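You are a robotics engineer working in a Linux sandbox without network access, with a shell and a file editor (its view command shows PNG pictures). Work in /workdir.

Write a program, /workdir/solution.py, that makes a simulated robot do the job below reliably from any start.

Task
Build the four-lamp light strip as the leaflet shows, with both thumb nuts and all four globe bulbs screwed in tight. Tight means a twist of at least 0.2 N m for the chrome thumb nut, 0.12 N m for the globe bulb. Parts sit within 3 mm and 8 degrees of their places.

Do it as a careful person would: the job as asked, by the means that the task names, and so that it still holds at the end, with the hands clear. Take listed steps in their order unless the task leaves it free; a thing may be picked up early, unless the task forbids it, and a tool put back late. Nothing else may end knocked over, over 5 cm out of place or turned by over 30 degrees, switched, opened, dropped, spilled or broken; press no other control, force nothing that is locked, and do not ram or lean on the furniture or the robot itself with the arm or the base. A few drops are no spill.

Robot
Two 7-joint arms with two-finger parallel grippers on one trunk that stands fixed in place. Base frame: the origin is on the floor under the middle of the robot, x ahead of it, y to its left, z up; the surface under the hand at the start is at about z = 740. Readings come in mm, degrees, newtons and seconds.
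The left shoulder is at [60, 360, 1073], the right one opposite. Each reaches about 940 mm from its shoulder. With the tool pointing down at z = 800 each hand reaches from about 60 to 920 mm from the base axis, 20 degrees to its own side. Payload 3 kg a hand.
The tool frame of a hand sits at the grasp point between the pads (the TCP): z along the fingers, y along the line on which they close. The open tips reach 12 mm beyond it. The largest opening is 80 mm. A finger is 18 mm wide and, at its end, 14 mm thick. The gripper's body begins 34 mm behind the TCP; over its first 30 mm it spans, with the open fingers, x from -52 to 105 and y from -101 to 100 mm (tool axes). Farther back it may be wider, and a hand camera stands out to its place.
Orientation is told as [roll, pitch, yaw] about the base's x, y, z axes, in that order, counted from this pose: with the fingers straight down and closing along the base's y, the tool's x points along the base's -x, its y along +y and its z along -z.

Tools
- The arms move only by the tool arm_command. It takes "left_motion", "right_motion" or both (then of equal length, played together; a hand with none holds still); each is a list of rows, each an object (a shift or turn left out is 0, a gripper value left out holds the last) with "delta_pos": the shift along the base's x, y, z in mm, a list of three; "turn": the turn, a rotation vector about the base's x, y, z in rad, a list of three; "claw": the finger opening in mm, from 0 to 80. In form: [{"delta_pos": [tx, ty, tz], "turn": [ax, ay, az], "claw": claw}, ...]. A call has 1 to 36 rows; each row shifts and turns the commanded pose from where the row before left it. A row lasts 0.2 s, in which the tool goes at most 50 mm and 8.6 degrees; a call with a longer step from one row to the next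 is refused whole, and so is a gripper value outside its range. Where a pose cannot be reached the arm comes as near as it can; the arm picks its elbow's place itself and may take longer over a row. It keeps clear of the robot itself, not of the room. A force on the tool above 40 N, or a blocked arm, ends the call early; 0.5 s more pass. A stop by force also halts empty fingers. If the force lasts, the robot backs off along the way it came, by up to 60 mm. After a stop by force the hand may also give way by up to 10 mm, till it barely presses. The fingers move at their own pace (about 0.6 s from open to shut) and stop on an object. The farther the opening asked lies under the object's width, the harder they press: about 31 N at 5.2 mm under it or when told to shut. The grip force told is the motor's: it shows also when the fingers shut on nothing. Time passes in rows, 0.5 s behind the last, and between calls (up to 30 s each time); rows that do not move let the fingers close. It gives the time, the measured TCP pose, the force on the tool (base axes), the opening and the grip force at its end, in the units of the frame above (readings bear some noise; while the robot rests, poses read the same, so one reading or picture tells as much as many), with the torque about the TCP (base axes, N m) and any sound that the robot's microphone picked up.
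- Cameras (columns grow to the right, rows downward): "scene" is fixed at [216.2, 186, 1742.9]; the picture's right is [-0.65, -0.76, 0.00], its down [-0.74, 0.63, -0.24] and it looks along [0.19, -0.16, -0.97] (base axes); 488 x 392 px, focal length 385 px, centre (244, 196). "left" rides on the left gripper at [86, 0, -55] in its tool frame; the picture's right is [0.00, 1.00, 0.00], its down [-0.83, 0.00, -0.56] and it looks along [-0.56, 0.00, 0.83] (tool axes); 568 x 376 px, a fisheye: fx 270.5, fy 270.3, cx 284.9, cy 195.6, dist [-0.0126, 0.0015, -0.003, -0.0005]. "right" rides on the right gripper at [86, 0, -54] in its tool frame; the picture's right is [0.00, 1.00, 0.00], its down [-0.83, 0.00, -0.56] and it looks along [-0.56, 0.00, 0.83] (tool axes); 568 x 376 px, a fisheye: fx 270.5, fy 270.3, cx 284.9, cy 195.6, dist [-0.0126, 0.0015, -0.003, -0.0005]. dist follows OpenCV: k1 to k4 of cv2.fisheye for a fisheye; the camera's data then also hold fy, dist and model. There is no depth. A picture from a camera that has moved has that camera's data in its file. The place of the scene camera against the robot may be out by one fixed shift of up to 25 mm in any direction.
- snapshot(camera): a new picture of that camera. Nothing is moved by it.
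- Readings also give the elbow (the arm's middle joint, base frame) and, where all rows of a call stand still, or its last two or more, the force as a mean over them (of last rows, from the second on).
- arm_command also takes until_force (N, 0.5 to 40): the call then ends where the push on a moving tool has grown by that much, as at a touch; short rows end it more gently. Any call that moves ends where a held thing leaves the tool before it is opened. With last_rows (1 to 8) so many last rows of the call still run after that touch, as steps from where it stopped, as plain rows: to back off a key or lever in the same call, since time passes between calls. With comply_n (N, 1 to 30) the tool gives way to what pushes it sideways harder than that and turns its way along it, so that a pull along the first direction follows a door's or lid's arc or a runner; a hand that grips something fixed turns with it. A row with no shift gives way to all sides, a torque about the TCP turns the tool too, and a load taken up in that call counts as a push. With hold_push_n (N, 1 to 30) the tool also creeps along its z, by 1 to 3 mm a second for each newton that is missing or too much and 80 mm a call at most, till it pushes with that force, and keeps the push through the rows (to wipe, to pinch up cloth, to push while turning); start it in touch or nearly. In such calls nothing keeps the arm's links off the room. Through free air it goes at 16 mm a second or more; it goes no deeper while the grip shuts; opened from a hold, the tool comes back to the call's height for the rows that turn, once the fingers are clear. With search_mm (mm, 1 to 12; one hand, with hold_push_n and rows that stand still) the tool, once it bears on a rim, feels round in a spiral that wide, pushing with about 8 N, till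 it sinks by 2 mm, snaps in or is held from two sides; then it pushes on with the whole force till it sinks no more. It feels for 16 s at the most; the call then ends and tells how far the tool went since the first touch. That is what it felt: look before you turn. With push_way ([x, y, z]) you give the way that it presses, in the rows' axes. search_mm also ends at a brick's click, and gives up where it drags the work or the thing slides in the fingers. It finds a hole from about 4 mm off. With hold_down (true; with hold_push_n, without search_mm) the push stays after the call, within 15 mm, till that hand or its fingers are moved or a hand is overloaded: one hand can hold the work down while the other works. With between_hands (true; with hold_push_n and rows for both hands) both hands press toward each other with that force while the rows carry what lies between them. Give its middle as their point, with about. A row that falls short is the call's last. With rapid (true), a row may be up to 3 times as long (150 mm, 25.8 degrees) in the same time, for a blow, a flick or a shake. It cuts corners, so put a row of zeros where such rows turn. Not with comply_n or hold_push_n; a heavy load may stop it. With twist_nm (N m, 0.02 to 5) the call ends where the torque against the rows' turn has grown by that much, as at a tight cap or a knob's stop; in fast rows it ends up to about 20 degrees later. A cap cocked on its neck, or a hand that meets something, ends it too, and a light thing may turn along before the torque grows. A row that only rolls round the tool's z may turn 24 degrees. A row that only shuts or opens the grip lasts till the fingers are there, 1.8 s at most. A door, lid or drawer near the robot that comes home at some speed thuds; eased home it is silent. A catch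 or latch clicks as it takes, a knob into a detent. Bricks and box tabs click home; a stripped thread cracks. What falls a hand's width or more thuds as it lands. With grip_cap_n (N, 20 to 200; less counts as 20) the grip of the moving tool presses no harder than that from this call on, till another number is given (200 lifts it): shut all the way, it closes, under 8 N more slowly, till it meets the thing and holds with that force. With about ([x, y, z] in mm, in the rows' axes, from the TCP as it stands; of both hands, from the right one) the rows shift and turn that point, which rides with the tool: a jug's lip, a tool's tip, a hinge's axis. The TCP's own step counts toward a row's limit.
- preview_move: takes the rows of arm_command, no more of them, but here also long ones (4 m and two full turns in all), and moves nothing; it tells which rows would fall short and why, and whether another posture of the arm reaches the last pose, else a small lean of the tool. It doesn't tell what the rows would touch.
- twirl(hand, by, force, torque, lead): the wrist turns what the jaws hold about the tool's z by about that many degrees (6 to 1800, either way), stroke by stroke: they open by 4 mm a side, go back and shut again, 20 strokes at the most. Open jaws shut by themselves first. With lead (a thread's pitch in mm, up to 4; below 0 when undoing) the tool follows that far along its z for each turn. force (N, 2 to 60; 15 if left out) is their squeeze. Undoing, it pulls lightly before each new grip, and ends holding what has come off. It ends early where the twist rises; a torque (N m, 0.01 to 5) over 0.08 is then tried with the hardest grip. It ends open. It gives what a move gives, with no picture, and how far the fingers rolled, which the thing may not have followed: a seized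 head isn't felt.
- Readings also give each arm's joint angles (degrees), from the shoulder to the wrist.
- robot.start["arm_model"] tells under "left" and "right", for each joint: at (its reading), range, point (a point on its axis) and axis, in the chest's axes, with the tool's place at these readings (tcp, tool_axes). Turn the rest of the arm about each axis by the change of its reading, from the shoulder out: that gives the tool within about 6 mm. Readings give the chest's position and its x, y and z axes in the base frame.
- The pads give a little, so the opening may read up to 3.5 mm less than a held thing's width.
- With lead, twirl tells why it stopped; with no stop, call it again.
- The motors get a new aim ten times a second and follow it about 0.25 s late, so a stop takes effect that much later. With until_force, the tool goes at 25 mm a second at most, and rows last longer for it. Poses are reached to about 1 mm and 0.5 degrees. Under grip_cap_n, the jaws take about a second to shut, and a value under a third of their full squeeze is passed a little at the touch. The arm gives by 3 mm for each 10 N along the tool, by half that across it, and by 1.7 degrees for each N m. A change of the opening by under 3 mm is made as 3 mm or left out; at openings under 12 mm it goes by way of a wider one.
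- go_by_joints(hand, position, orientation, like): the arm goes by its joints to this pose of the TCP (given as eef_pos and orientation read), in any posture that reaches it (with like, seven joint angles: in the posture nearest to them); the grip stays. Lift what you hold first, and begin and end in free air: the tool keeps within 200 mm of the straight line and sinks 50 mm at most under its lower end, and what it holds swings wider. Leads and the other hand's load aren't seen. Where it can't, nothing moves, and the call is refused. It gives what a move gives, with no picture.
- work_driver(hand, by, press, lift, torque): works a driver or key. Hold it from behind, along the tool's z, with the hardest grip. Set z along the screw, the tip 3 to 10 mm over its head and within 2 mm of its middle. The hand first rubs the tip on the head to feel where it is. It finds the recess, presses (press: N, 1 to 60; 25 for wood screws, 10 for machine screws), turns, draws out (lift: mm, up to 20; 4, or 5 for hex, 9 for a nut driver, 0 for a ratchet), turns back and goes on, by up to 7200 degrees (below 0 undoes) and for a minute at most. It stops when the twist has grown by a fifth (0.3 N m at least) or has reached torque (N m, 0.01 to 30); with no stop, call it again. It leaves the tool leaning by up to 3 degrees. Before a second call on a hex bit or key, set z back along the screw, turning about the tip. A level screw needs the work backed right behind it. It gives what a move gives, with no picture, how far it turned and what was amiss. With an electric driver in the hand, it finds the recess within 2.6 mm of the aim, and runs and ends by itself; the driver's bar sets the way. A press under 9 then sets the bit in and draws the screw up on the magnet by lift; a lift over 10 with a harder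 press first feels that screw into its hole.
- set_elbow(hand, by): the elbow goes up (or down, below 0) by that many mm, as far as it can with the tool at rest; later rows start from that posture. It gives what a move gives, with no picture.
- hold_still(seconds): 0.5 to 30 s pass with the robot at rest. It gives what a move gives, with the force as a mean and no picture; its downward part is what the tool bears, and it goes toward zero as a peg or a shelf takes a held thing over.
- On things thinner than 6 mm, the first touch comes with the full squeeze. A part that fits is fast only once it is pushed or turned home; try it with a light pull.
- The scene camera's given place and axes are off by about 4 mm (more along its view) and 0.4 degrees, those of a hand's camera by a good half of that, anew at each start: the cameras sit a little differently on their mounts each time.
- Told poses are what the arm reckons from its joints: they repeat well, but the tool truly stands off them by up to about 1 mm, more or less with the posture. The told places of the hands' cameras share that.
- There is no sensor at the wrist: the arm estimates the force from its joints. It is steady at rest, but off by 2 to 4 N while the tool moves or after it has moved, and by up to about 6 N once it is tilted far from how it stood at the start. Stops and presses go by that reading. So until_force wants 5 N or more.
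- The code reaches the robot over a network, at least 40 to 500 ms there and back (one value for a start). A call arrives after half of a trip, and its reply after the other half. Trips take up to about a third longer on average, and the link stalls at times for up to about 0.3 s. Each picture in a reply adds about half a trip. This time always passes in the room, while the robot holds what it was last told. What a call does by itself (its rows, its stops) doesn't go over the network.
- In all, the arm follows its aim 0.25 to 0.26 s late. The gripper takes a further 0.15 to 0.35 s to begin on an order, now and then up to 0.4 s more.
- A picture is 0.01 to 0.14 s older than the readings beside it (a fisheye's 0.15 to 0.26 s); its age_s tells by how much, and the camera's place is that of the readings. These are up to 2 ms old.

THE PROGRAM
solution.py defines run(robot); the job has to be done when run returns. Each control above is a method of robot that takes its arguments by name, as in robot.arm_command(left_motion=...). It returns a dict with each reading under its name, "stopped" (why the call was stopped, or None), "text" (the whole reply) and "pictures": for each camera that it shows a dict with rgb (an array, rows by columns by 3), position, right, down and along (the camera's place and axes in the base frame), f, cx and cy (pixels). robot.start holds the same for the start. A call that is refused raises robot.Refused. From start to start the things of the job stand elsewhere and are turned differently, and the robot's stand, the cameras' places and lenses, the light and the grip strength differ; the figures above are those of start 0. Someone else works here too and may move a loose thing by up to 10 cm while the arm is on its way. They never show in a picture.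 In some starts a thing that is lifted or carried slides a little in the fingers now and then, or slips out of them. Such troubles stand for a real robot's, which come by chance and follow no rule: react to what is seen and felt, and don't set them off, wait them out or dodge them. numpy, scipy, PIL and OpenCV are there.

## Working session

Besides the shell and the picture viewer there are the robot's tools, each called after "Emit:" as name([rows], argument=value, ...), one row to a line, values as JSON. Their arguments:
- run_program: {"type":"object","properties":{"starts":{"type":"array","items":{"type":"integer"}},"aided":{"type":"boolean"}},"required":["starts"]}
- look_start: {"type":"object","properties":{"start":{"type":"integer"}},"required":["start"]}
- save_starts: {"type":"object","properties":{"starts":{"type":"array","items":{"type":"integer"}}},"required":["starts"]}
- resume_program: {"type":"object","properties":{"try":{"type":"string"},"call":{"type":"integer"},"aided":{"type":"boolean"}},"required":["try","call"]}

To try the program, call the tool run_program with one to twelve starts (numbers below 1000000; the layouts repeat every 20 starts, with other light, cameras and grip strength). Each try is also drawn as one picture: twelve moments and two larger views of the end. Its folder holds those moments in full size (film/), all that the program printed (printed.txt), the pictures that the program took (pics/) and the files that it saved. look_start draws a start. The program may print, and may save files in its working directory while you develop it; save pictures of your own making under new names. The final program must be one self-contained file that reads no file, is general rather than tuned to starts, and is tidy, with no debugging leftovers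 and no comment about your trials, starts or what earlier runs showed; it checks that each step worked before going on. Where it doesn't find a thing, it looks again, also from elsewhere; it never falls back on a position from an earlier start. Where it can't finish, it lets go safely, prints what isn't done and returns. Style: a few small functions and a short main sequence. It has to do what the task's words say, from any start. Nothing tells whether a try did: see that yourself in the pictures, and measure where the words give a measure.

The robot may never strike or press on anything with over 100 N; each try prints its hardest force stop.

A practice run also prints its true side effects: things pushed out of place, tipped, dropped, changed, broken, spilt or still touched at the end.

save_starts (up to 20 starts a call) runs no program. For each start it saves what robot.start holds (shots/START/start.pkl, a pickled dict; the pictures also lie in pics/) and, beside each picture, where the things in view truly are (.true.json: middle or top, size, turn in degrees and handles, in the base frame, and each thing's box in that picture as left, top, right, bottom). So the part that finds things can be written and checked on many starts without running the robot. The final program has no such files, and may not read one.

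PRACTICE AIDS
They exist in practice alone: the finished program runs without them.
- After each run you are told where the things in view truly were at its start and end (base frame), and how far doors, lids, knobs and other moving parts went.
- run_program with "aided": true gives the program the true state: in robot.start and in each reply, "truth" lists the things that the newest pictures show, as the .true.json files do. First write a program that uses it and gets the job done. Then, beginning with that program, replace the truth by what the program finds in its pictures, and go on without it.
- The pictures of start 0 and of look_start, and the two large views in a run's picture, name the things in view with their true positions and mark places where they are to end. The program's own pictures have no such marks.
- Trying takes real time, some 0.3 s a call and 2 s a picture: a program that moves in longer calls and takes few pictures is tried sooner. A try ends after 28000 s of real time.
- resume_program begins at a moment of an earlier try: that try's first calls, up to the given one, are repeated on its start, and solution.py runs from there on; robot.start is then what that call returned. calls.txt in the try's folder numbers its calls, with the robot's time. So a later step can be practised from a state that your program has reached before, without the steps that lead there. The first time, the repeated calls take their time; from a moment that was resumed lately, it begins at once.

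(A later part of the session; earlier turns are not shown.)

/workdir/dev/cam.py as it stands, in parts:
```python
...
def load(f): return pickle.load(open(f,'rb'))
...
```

View /workdir/tmp/a.png

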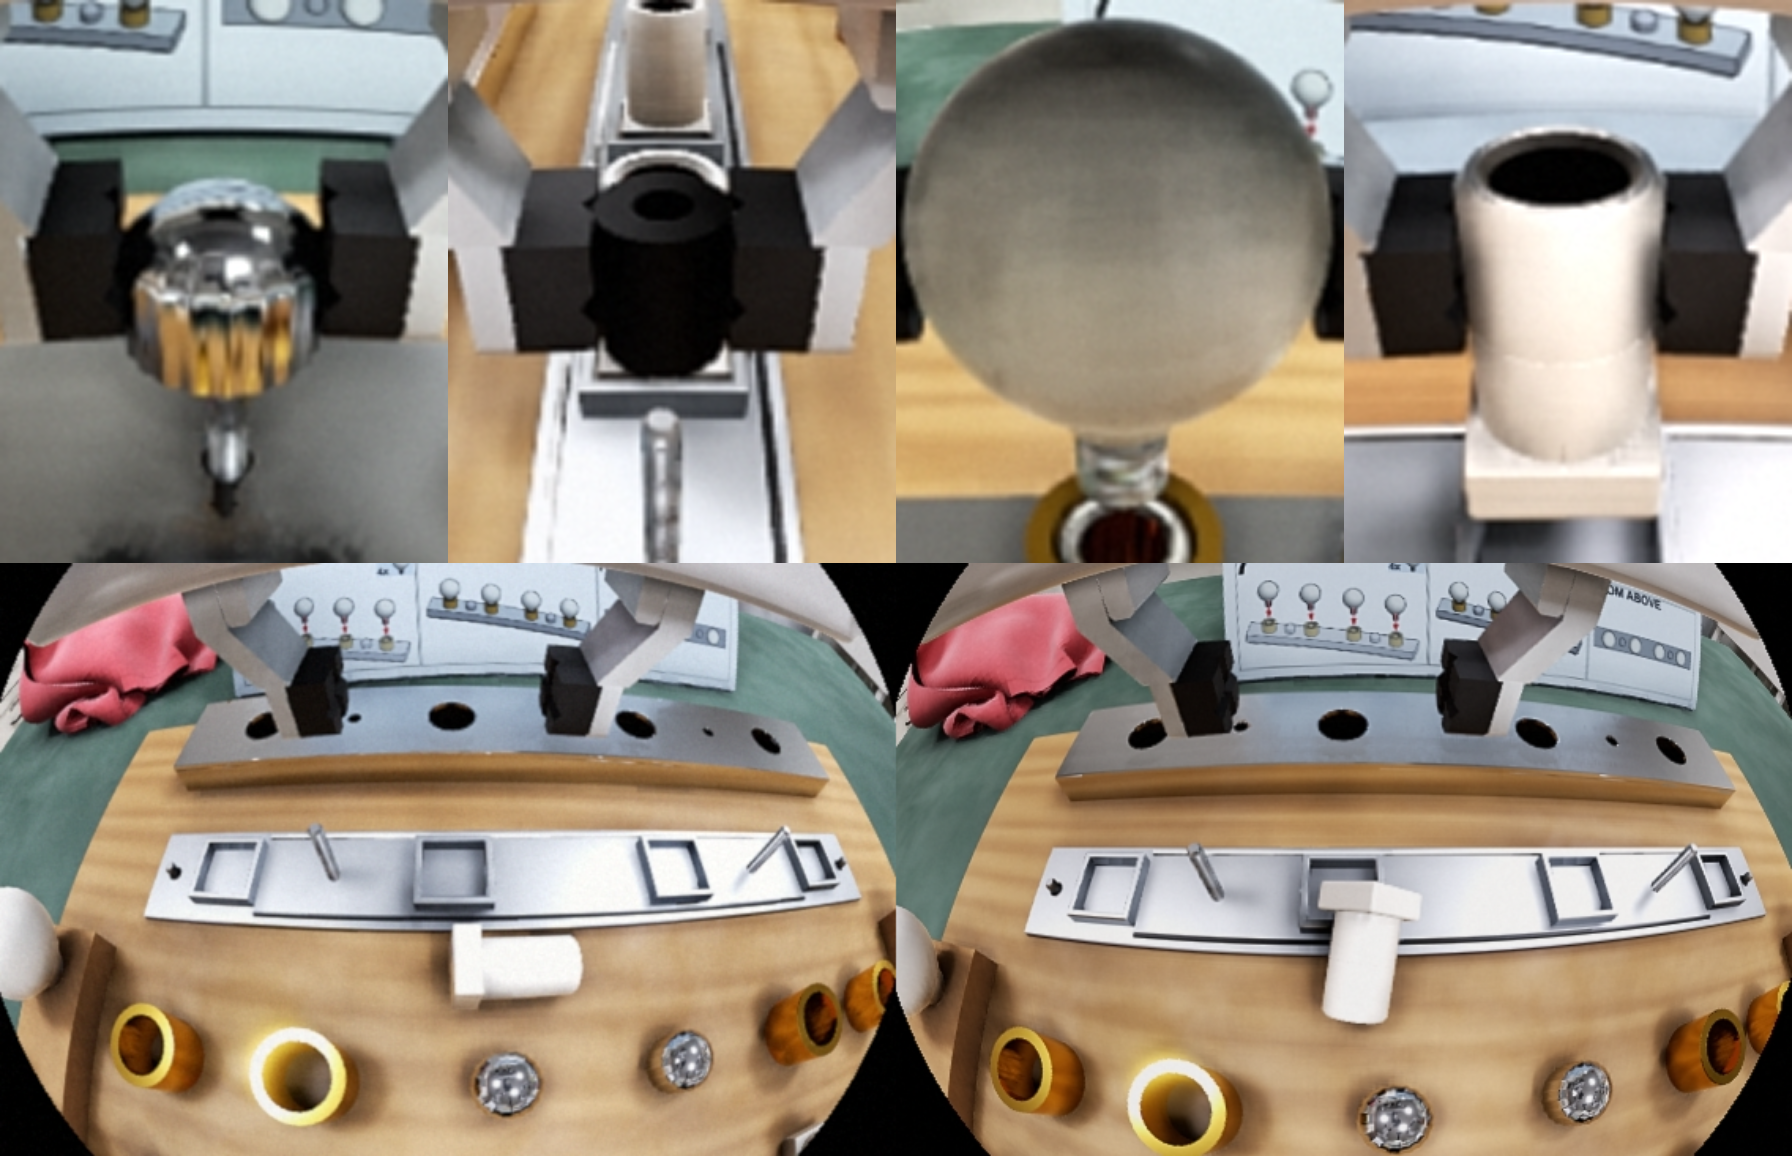

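```bash
cd /workdir; ls -la . dev runs | head -100; cat dev/base2.py; cat dev/cam.py; cat dev/mont.py
```

```text
.:
total 40
drwxr-xr-x  8 agent agent 4096 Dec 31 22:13 .
drwxr-xr-x 22 root  root  4096 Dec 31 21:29 ..
drwxr-xr-x  2 agent agent 4096 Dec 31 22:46 dev
drwxr-xr-x  2 agent agent 4096 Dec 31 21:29 pics
drwxr-xr-x 27 agent agent 4096 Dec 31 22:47 runs
drwxr-xr-x 22 agent agent 4096 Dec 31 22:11 shots
-rw-r--r--  1 agent agent 6051 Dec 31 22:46 solution.py
drwxr-xr-x  3 agent agent 4096 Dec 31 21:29 start0
drwxr-xr-x  2 agent agent 4096 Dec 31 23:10 tmp

dev:
total 56
drwxr-xr-x 2 agent agent 4096 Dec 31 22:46 .
drwxr-xr-x 8 agent agent 4096 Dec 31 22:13 ..
-rw-r--r-- 1 agent agent 1684 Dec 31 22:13 base.py
-rw-r--r-- 1 agent agent 2480 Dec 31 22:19 base2.py
-rw-r--r-- 1 agent agent 1250 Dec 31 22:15 cam.py
-rw-r--r-- 1 agent agent  732 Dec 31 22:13 e1.py
-rw-r--r-- 1 agent agent  780 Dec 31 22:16 e2.py
-rw-r--r-- 1 agent agent  930 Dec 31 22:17 e3.py
-rw-r--r-- 1 agent agent 1365 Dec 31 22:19 e4.py
-rw-r--r-- 1 agent agent  716 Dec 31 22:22 e5.py
-rw-r--r-- 1 agent agent 1144 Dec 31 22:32 e6.py
-rw-r--r-- 1 agent agent 2944 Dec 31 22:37 e7.py
-rw-r--r-- 1 agent agent 3571 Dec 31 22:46 e8.py
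-rw-r--r-- 1 agent agent  839 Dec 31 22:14 mont.py

runs:
total 108
drwxr-xr-x 27 agent agent 4096 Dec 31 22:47 .
drwxr-xr-x  8 agent agent 4096 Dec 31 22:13 ..
drwxr-xr-x  3 agent agent 4096 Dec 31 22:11 002_start1
drwxr-xr-x  4 agent agent 4096 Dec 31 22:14 003_start0
drwxr-xr-x  4 agent agent 4096 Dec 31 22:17 004_start0
drwxr-xr-x  4 agent agent 4096 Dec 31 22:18 005_start0
drwxr-xr-x  4 agent agent 4096 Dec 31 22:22 006_start0
drwxr-xr-x  4 agent agent 4096 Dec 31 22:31 007_start0
drwxr-xr-x  4 agent agent 4096 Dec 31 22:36 008_start0
drwxr-xr-x  4 agent agent 4096 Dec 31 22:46 009_start1
drwxr-xr-x  4 agent agent 4096 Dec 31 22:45 009_start2
drwxr-xr-x  4 agent agent 4096 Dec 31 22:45 009_start3
drwxr-xr-x  4 agent agent 4096 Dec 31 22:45 009_start4
drwxr-xr-x  4 agent agent 4096 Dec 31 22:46 009_start5
drwxr-xr-x  4 agent agent 4096 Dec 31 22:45 009_start6
drwxr-xr-x  4 agent agent 4096 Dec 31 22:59 010_start10
drwxr-xr-x  4 agent agent 4096 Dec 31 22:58 010_start11
drwxr-xr-x  4 agent agent 4096 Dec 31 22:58 010_start12
drwxr-xr-x  4 agent agent 4096 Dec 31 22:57 010_start13
drwxr-xr-x  4 agent agent 4096 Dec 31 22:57 010_start14
drwxr-xr-x  4 agent agent 4096 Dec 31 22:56 010_start15
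drwxr-xr-x  4 agent agent 4096 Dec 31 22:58 010_start16
drwxr-xr-x  4 agent agent 4096 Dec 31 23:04 010_start17
drwxr-xr-x  4 agent agent 4096 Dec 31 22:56 010_start22
drwxr-xr-x  4 agent agent 4096 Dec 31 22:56 010_start7
drwxr-xr-x  4 agent agent 4096 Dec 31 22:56 010_start8
drwxr-xr-x  4 agent agent 4096 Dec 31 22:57 010_start9
import numpy as np, cv2, pickle, time
from scipy.spatial.transform import Rotation as Rot
np.set_printoptions(precision=2,suppress=True)
DOWN=np.diag([-1.,1.,-1.])
def R_of(rpy): return Rot.from_euler('xyz',rpy,degrees=True).as_matrix()@DOWN
class Arm:
    def __init__(s,robot,hand):
        s.r=robot; s.h=hand; s.st=dict(robot.start); s.sync(); s.n=0
    def sync(s):
        s.cmd=s.pos; s.crpy=s.rpy
    def up(s,rep):
        s.st=rep; return rep
    @property
    def pos(s): return np.array(s.st[s.h+'_eef_pos'],float)
    @property
    def rpy(s): return np.array(s.st[s.h+'_orientation'],float)
    def rows(s,rows,**kw):
        return s.up(s.r.arm_command(**{s.h+'_motion':rows},**kw))
    def go(s,pos=None,yaw=None,claw=None,step=45,rest=0,pitch=0,**kw):
        pos=s.cmd if pos is None else np.array(pos,float)
        d=pos-s.cmd
        rpy=s.crpy if yaw is None else np.array([0,pitch,yaw],float)
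        n=int(max(1,np.ceil(np.linalg.norm(d)/step),np.ceil(np.linalg.norm(rpy-s.crpy)/8)))
        Rs=[R_of(s.crpy+(rpy-s.crpy)*i/n) for i in range(n+1)]
        rows=[{'delta_pos':list(d/n),'turn':list(Rot.from_matrix(Rs[i+1]@Rs[i].T).as_rotvec())} for i in range(n)]+[{} for _ in range(rest)]
        if claw is not None: rows[0]['claw']=claw
        s.cmd=pos.copy(); s.crpy=rpy.copy()
        for k in range(0,len(rows),36):
            rep=s.rows(rows[k:k+36],**kw)
            if rep['stopped']: s.sync(); break
        return rep
    def z(s,z,**kw): return s.go([s.cmd[0],s.cmd[1],z],**kw)
    def grip(s,c,**kw): return s.rows([{'claw':c}],**kw)
    def say(s,tag=''):
        st=s.st;h=s.h
        known=('time_s','left_','right_','chest','left joints','right joints')
        extra=[l for l in st['text'].split('\n') if not l.startswith(known)]
        print(tag,'t',st['time_s'],s.pos,s.rpy,'F',st[h+'_force'],'T',st[h+'_ft_torque'],'op',st[h+'_opening'],st[h+'_finger_force'],extra)
    def shot(s,tag,cam=None):
        cam=cam or s.h
        rep=s.r.snapshot(camera=cam)
        p=dict(rep['pictures'][cam]); p['tag']=tag; p['cam']=cam
        p['state']={k:v for k,v in s.st.items() if k not in('pictures',)}; p['truth']=rep.get('truth')
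        pickle.dump(p,open(f'shot_{s.n:03d}_{tag}.pkl','wb')); s.n+=1
        return p
    def truth(s,p,name):
        T=p['truth']; T=T['things'] if isinstance(T,dict) else T
        print('   truth',[(t['centre'],t['yaw'],t['tilt'],t['foot_top_z']) for t in T if name in t['name'] and t['centre'][0]>440])
import numpy as np, cv2, pickle
def load(f): return pickle.load(open(f,'rb'))
def project(p,X):
    X=np.asarray(X,float)
    A=np.array([p['right'],p['down'],p['along']])
    c=(X-p['position'])@A.T
    if p.get('model')=='fisheye':
        r=np.hypot(c[...,0],c[...,1])+1e-9; th=np.arctan2(r,c[...,2]); k=p['dist']; t2=th*th
        s=th*(1+t2*(k[0]+t2*(k[1]+t2*(k[2]+t2*k[3]))))/r
    else: s=1/c[...,2]
    return np.stack([p['cx']+p['f']*s*c[...,0],p['cy']+p.get('fy',p['f'])*s*c[...,1]],-1)
def ortho(p,x0,x1,y0,y1,z,res):
    xs=np.arange(x1,x0,-res); ys=np.arange(y1,y0,-res)
    X=np.stack(np.broadcast_arrays(xs[:,None],ys[None,:],z),-1)
    uv=project(p,X).astype(np.float32)
    return cv2.remap(p['rgb'],uv[...,0],uv[...,1],cv2.INTER_CUBIC)
def grid(im,x0,x1,y0,y1,res,step=10):
    im=im.copy()
    for x in np.arange(np.ceil(x0/step)*step,x1,step):
        r=int(round((x1-x)/res)); cv2.line(im,(0,r),(12,r),(255,0,0)); cv2.putText(im,str(int(x)),(14,r+4),0,0.35,(255,0,0))
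    for y in np.arange(np.ceil(y0/step)*step,y1,step):
        c=int(round((y1-y)/res)); cv2.line(im,(c,0),(c,12),(255,0,0)); cv2.putText(im,str(int(y)),(c-10,22),0,0.35,(255,0,0))
    return im
def save(f,im): cv2.imwrite(f,np.ascontiguousarray(im[:,:,::-1]))
import sys,cv2,pickle,numpy as np,glob
def mont(files,out,cols=2,scale=1.5,rot=True):
    ims=[]
    for f in files:
        if f.endswith('pkl'): im=pickle.load(open(f,'rb'))['rgb'][:,:,::-1]
        else: im=cv2.imread(f)
        if rot: im=im[::-1,::-1]
        im=cv2.resize(np.ascontiguousarray(im),None,fx=scale,fy=scale,interpolation=cv2.INTER_CUBIC)
        cv2.putText(im,f.split('/')[-1],(5,15),0,0.5,(0,255,255),1)
        ims.append(im)
    h=max(i.shape[0] for i in ims); w=max(i.shape[1] for i in ims)
    ims=[cv2.copyMakeBorder(i,0,h-i.shape[0],0,w-i.shape[1],0) for i in ims]
    while len(ims)%cols: ims.append(np.zeros_like(ims[0]))
    cv2.imwrite(out,np.vstack([np.hstack(ims[i:i+cols]) for i in range(0,len(ims),cols)]))
if __name__=='__main__':
    mont(sys.argv[4:],sys.argv[1],int(sys.argv[2]),float(sys.argv[3]))
```

```bash
cd /workdir; cat dev/e8.py; ls runs/009_start1 | head -120; ls runs/009_start1/pics | head
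```

```text
BX,BY=485,50
LOG=open('log.txt','w')
def things(p):
    T=p['truth']; return T['things'] if isinstance(T,dict) else T
def near(p,name,xy,free=False):
    T=[t for t in things(p) if name in t['name'] and not(free and abs(t['centre'][0]-BX)<4 and t['foot_top_z'][0]>755)]
    return min(T,key=lambda t:np.hypot(t['centre'][0]-xy[0],t['centre'][1]-xy[1])) if T else None
def rel(A,p,name,tag,out=LOG):
    t=near(p,name,A.pos)
    if t is None: print('  ',tag,'no truth',file=out); return
    Rm=R_of(A.rpy)
    print('  ',tag,name,'t',A.st['time_s'],'rel',Rm.T@(np.array(t['centre'])-A.pos),'yaw',round(t['yaw']-A.rpy[2],1),'tilt',t['tilt'],'op',A.st['left_opening'],t['centre'],file=out,flush=True)
    return t
def job(A,name,xy,yaw,off,zg,claw,zh,zend,zc):
  for attempt in range(3):
    A.go([xy[0],xy[1],max(zg+70,zc)],yaw,claw=claw)
    for k in range(3):
        p=A.shot(name+'_above'); t=near(p,name,xy,True)
        if tuple(xy)==(419,-195): break
        if t is None or t['tilt']>5: print('SKIP',name,t and (t['centre'],t['tilt'])); return
        if np.hypot(t['centre'][0]-xy[0],t['centre'][1]-xy[1])<1.5: break
        print('MOVED',name,xy,t['centre'],t['yaw'],A.st['time_s']); xy=t['centre'][:2]; A.go([xy[0],xy[1],max(zg+70,zc)])
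    if name=='lampholder': yaw0=t['yaw']
    A.z(zg+25); A.z(zg,step=5,until_force=8)
    if A.st['stopped']: print('BLOCKED',name); A.z(zc); A.shot(name+'_blocked'); return
    A.grip(0)
    if A.st['left_opening']<5: print('EMPTY',name,A.st['time_s']); A.grip(claw); A.z(zc); continue
    t0=A.st['time_s']; lost=False
    for where,go in (('lift',lambda:A.z(zc,step=8)),('carry',lambda:A.go([BX,BY+off,zc],yaw-((yaw0+45)%90-45) if name=='lampholder' else yaw,step=25))):
        go()
        if A.st['stopped']:
            print('LOST',name,where,'dt',round(A.st['time_s']-t0,1),'dz',round(A.pos[2]-zg),A.pos,A.st['stopped'][:18]); A.grip(claw); A.z(zc); rel(A,A.shot(name+'_lost'),name,'lost',None); lost=True; break
    if lost: continue
    A.z(zh); t=rel(A,A.shot(name+'_hover'),name,'hover')
    A.z(zend-5,step=3,until_force=7); print('   down',A.pos[2]-zend,file=LOG)
    if A.pos[2]-zend>4:
        A.rows([{}]*3,hold_push_n=10,search_mm=4); A.sync()
        print('   search',name,A.pos,A.pos[2]-zend,A.st['text'][-250:],file=LOG)
    A.grip(claw); A.z(zc); return
def run(robot):
    A=Arm(robot,'left'); B=Arm(robot,'right')
    B.go([400,-420,1050],0)
    A.go([520,0,1100],0,pitch=22); A.shot('survey')
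    for pos,yaw,pitch in [([485,50,900],0,0),([485,50,900],-90,0),([485,50,900],-180,0),([485,50,900],60,0),([500,50,900],0,25),([400,50,880],0,-10)]:
        A.go(pos,yaw,pitch=pitch); A.shot('cal')
    for (x,y,yaw),off in zip([(333,155,0),(333,220,45),(333,-55,0),(333,-120,-45)],[52.5,157.5,-52.5,-157.5]):
        job(A,'lampholder',(x,y),yaw,off,788,50,812,792,860)
    for (x,y,yaw),off in zip([(333,85,-90),(333,15,-90)],[105,-105]):
        job(A,'spacer',(x,y),yaw,off,768,40,822,772,850)
    job(A,'cover',(573,50),-90,0,768,80,826,774,840)
    A.shot('cover_done')
    for (x,y,yaw),off in zip([(397,85,0),(397,15,0)],[105,-105]):
        job(A,'nut',(x,y),yaw,off,767,45,820,800,850)
    for (x,y,yaw),off in zip([(397,155,0),(397,222,85),(397,-55,0),(397,-122,-90)],[52.5,157.5,-52.5,-157.5]):
        job(A,'sleeve',(x,y),yaw,off,772,55,835,799,860)
    A.z(930)
    for (x,y,yaw),off in zip([(419,295,0),(335,295,0),(419,-195,0),(335,-195,0)],[52.5,157.5,-52.5,-157.5]):
        job(A,'bulb',(x,y),yaw,off,802,72,865,842,930)
    A.go([520,50,1050],0,pitch=22); A.shot('end'); LOG.close()
calls.txt
film
film.png
pics
printed.txt
shot_000_survey.pkl
shot_001_cal.pkl
shot_002_cal.pkl
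shot_003_cal.pkl
shot_004_cal.pkl
shot_005_cal.pkl
shot_006_cal.pkl
shot_007_lampholder_above.pkl
shot_008_lampholder_hover.pkl
shot_009_lampholder_above.pkl
shot_010_lampholder_hover.pkl
shot_011_lampholder_above.pkl
shot_012_lampholder_hover.pkl
shot_013_lampholder_above.pkl
shot_014_lampholder_hover.pkl
shot_015_spacer_above.pkl
shot_016_spacer_hover.pkl
shot_017_spacer_above.pkl
shot_018_spacer_hover.pkl
shot_019_cover_above.pkl
shot_020_cover_hover.pkl
shot_021_cover_done.pkl
shot_022_nut_above.pkl
shot_023_nut_hover.pkl
shot_024_nut_above.pkl
shot_025_nut_hover.pkl
shot_026_sleeve_above.pkl
shot_027_sleeve_hover.pkl
shot_028_sleeve_above.pkl
shot_029_sleeve_hover.pkl
shot_030_sleeve_stuck.pkl
shot_031_sleeve_above.pkl
shot_032_sleeve_hover.pkl
shot_033_sleeve_stuck.pkl
shot_034_sleeve_above.pkl
shot_035_sleeve_hover.pkl
shot_036_sleeve_stuck.pkl
shot_037_bulb_above.pkl
shot_038_bulb_hover.pkl
shot_039_bulb_above.pkl
shot_040_bulb_hover.pkl
shot_041_bulb_above.pkl
shot_042_bulb_above.pkl
shot_043_bulb_hover.pkl
shot_044_bulb_above.pkl
shot_045_bulb_above.pkl
shot_046_bulb_blocked.pkl
shot_047_end.pkl
solution.py
000_left.json
000_left.png
000_right.json
000_right.png
000_scene.json
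000_scene.png
003_left.json
003_left.png
006_left.json
006_left.png
```

```bash
cd /workdir; R=runs/010_start8; python3 dev/mont.py tmp/a.png 2 1.6 $R/shot_000_survey.pkl $R/shot_001_cal.pkl $R/shot_007*.pkl $R/shot_008*.pkl $R/shot_015*.pkl $R/shot_016*.pkl; python3 - <<'E'
import pickle
p=pickle.load(open('/workdir/runs/010_start8/shot_001_cal.pkl','rb'))
print({k:v for k,v in p.items() if k not in('rgb','state','truth')})
print(p['state'])
T=p['truth']
print(T if not isinstance(T,dict) else {k:(v if k!='things' else v[:4]) for k,v in T.items()})
E
```

```text
{'position': array([398.6,  50.6, 953.6]), 'right': array([ 1.3e-03,  1.0e+00, -2.0e-04]), 'down': array([ 0.8276, -0.0011,  0.5613]), 'along': array([ 0.5613, -0.0009, -0.8276]), 'f': 270.5, 'cx': 284.9, 'cy': 195.6, 'fy': 270.3, 'dist': array([-0.0126,  0.0015, -0.003 , -0.0005]), 'model': 'fisheye', 'age_s': 0.179, 'tag': 'cal', 'cam': 'left'}
{'stopped': None, 'text': "time_s: 6.3\nleft_eef_pos: [484.2, 50.4, 900.5]\nleft_orientation: [0.0, 0.1, -0.1]\nleft_force: [-0.2, 2.8, 2.1]\nleft_ft_torque: [-0.35, -0.15, 0.05]\nleft_opening: 80.1\nleft_finger_force: 0.1\nleft_joint angles: [23.2, 11.6, 12.8, 132.2, -4.2, 36.7, 39.0]\nleft_elbow: [184.0, 287.2, 1366.0]\nright_eef_pos: [400.6, -419.6, 1050.5]\nright_orientation: [-0.1, 0.0, 0.0]\nright_force: [0.5, -1.2, -0.8]\nright_ft_torque: [-0.08, 0.13, -0.02]\nright_opening: 80.1\nright_finger_force: 0.0\nright_joint angles: [-3.4, -35.6, -6.2, 155.4, -4.2, 60.1, -6.3]\nright_elbow: [-57.1, -361.9, 1377.9]\nleft joints allow a turn about the tool's z of: [280.0, -80.0]\nchest position: [-0.2, 0.2, 1073.0]\nchest axes: [[1.0, 0.0001, 0.0002], [-0.0001, 1.0, -0.0001], [-0.0002, 0.0001, 1.0]]", 'time_s': 6.3, 'left_eef_pos': [484.2, 50.4, 900.5], 'left_orientation':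 [0.0, 0.1, -0.1], 'left_force': [-0.2, 2.8, 2.1], 'left_ft_torque': [-0.35, -0.15, 0.05], 'left_opening': 80.1, 'left_finger_force': 0.1, 'left_joint angles': [23.2, 11.6, 12.8, 132.2, -4.2, 36.7, 39.0], 'left_elbow': [184.0, 287.2, 1366.0], 'right_eef_pos': [400.6, -419.6, 1050.5], 'right_orientation': [-0.1, 0.0, 0.0], 'right_force': [0.5, -1.2, -0.8], 'right_ft_torque': [-0.08, 0.13, -0.02], 'right_opening': 80.1, 'right_finger_force': 0.0, 'right_joint angles': [-3.4, -35.6, -6.2, 155.4, -4.2, 60.1, -6.3], 'right_elbow': [-57.1, -361.9, 1377.9], "left joints allow a turn about the tool's z of": [280.0, -80.0], 'chest position': [-0.2, 0.2, 1073.0], 'chest axes': [[1.0, 0.0001, 0.0002], [-0.0001, 1.0, -0.0001], [-0.0002, 0.0001, 1.0]], 'truth': [{'name': 'porcelain lampholder', 'centre': [333.0, 220.0, 775.0], 'size': [26.0, 26.0, 46.0], 'yaw': -90.0, 'tilt': 0, 'foot_top_z': [752.0, 798.0]}, {'name': 'brass lamp sleeve', 'centre': [397.0, 222.0, 764.0], 'size': [34.0, 34.0, 24.0], 'yaw': -90.0, 'tilt': 0, 'foot_top_z': [752.0, 775.0]}, {'name': 'porcelain lampholder', 'centre': [333.0, 155.0, 775.0], 'size': [26.0, 26.0, 46.0], 'yaw': -90.0, 'tilt': 0, 'foot_top_z': [752.0, 798.0]}, {'name': 'brass lamp sleeve', 'centre': [397.0, 155.0, 764.0], 'size': [34.0, 34.0, 24.0], 'yaw': -90.0, 'tilt': 0, 'foot_top_z': [752.0, 775.0]}, {'name': 'porcelain lampholder', 'centre': [333.0, -55.0, 775.0], 'size': [26.0, 26.0, 46.0], 'yaw': -90.0, 'tilt': 0, 'foot_top_z': [752.0, 798.0]}, {'name': 'brass lamp sleeve', 'centre': [397.0, -55.0, 764.0], 'size': [34.0, 34.0, 24.0], 'yaw': -90.0, 'tilt': 0, 'foot_top_z': [752.0, 775.0]}, {'name': 'porcelain lampholder', 'centre': [333.0, -120.0, 775.0], 'size': [26.0, 26.0, 46.0], 'yaw': -90.0, 'tilt': 0, 'foot_top_z': [752.0, 798.0]},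 {'name': 'brass lamp sleeve', 'centre': [397.0, -122.0, 764.0], 'size': [34.0, 34.0, 24.0], 'yaw': -90.0, 'tilt': 0, 'foot_top_z': [752.0, 775.0]}, {'name': 'black spacer', 'centre': [333.0, 85.0, 762.0], 'size': [16.0, 16.0, 20.0], 'yaw': -90.0, 'tilt': 0, 'foot_top_z': [752.0, 772.0]}, {'name': 'black spacer', 'centre': [333.0, 15.0, 762.0], 'size': [16.0, 16.0, 20.0], 'yaw': -90.0, 'tilt': 0, 'foot_top_z': [752.0, 772.0]}, {'name': 'chrome lamp cover', 'centre': [573.0, 50.0, 762.0], 'size': [420.0, 58.0, 21.0], 'yaw': -90.0, 'tilt': 0, 'foot_top_z': [752.0, 773.0]}, {'name': 'chrome thumb nut', 'centre': [397.0, 85.0, 761.0], 'size': [25.0, 25.0, 19.0], 'yaw': -90.0, 'tilt': 0, 'foot_top_z': [752.0, 771.0]}, {'name': 'chrome thumb nut', 'centre': [397.0, 15.0, 761.0], 'size': [25.0, 25.0, 19.0], 'yaw': -90.0, 'tilt': 0, 'foot_top_z': [752.0, 771.0]}, {'name': 'globe bulb', 'centre': [335.0, 295.0, 789.0], 'size': [50.0, 50.0, 75.0], 'yaw': -90.0, 'tilt': 0, 'foot_top_z': [752.0, 827.0]}, {'name': 'globe bulb', 'centre': [419.0, 295.0, 789.0], 'size': [50.0, 50.0, 75.0], 'yaw': -90.0, 'tilt': 0, 'foot_top_z': [752.0, 827.0]}, {'name': 'globe bulb', 'centre': [335.0, -195.0, 789.0], 'size': [50.0, 50.0, 75.0], 'yaw': -90.0, 'tilt': 0, 'foot_top_z': [752.0, 827.0]}]}
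[{'name': 'porcelain lampholder', 'centre': [333.0, 220.0, 775.0], 'size': [26.0, 26.0, 46.0], 'yaw': -90.0, 'tilt': 0, 'foot_top_z': [752.0, 798.0]}, {'name': 'brass lamp sleeve', 'centre': [397.0, 222.0, 764.0], 'size': [34.0, 34.0, 24.0], 'yaw': -90.0, 'tilt': 0, 'foot_top_z': [752.0, 775.0]}, {'name': 'porcelain lampholder', 'centre': [333.0, 155.0, 775.0], 'size': [26.0, 26.0, 46.0], 'yaw': -90.0, 'tilt': 0, 'foot_top_z': [752.0, 798.0]}, {'name': 'brass lamp sleeve', 'centre': [397.0, 155.0, 764.0], 'size': [34.0, 34.0, 24.0], 'yaw': -90.0, 'tilt': 0, 'foot_top_z': [752.0, 775.0]}, {'name': 'porcelain lampholder', 'centre': [333.0, -55.0, 775.0], 'size': [26.0, 26.0, 46.0], 'yaw': -90.0, 'tilt': 0, 'foot_top_z': [752.0, 798.0]}, {'name': 'brass lamp sleeve', 'centre': [397.0, -55.0, 764.0], 'size': [34.0, 34.0, 24.0], 'yaw': -90.0, 'tilt': 0, 'foot_top_z': [752.0, 775.0]}, {'name': 'porcelain lampholder', 'centre': [333.0, -120.0, 775.0], 'size': [26.0, 26.0, 46.0], 'yaw': -90.0, 'tilt': 0, 'foot_top_z': [752.0, 798.0]}, {'name': 'brass lamp sleeve', 'centre': [397.0, -122.0, 764.0], 'size': [34.0, 34.0, 24.0], 'yaw': -90.0, 'tilt': 0, 'foot_top_z': [752.0, 775.0]}, {'name': 'black spacer', 'centre': [333.0, 85.0, 762.0], 'size': [16.0, 16.0, 20.0], 'yaw': -90.0, 'tilt': 0, 'foot_top_z': [752.0, 772.0]}, {'name': 'black spacer', 'centre': [333.0, 15.0, 762.0], 'size': [16.0, 16.0, 20.0], 'yaw': -90.0, 'tilt': 0, 'foot_top_z': [752.0, 772.0]}, {'name': 'chrome lamp cover', 'centre': [573.0, 50.0, 762.0], 'size': [420.0, 58.0, 21.0], 'yaw': -90.0, 'tilt': 0, 'foot_top_z': [752.0, 773.0]}, {'name': 'chrome thumb nut', 'centre': [397.0, 85.0, 761.0], 'size': [25.0, 25.0, 19.0], 'yaw': -90.0, 'tilt': 0, 'foot_top_z': [752.0, 771.0]}, {'name': 'chrome thumb nut', 'centre':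 [397.0, 15.0, 761.0], 'size': [25.0, 25.0, 19.0], 'yaw': -90.0, 'tilt': 0, 'foot_top_z': [752.0, 771.0]}, {'name': 'globe bulb', 'centre': [335.0, 295.0, 789.0], 'size': [50.0, 50.0, 75.0], 'yaw': -90.0, 'tilt': 0, 'foot_top_z': [752.0, 827.0]}, {'name': 'globe bulb', 'centre': [419.0, 295.0, 789.0], 'size': [50.0, 50.0, 75.0], 'yaw': -90.0, 'tilt': 0, 'foot_top_z': [752.0, 827.0]}, {'name': 'globe bulb', 'centre': [335.0, -195.0, 789.0], 'size': [50.0, 50.0, 75.0], 'yaw': -90.0, 'tilt': 0, 'foot_top_z': [752.0, 827.0]}]
```

View /workdir/tmp/a.png

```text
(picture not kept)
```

View /workdir/start0/pics/000_scene.png

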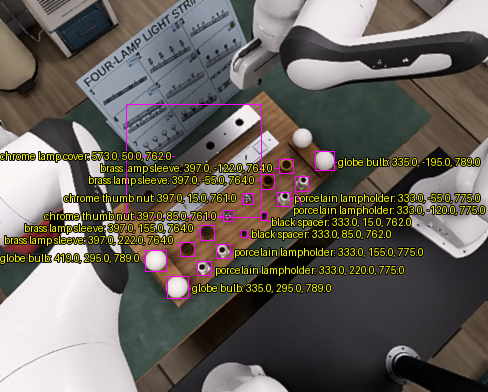

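```bash
cd /workdir; R=runs/010_start11; python3 dev/mont.py tmp/a.png 3 1.15 $R/shot_000_survey.pkl $R/shot_002_cal.pkl $R/shot_003_cal.pkl $R/*cover_above.pkl $R/*cover_hover.pkl $(ls $R/*nut_above.pkl | head -1) $(ls $R/*nut_hover.pkl | head -1) $(ls $R/*sleeve_above.pkl | head -1) $(ls $R/*sleeve_hover.pkl | head -1) $(ls $R/*bulb_above.pkl | head -1) $(ls $R/*bulb_hover.pkl | head -1) $R/*end.pkl
```

```text
(no output)
```

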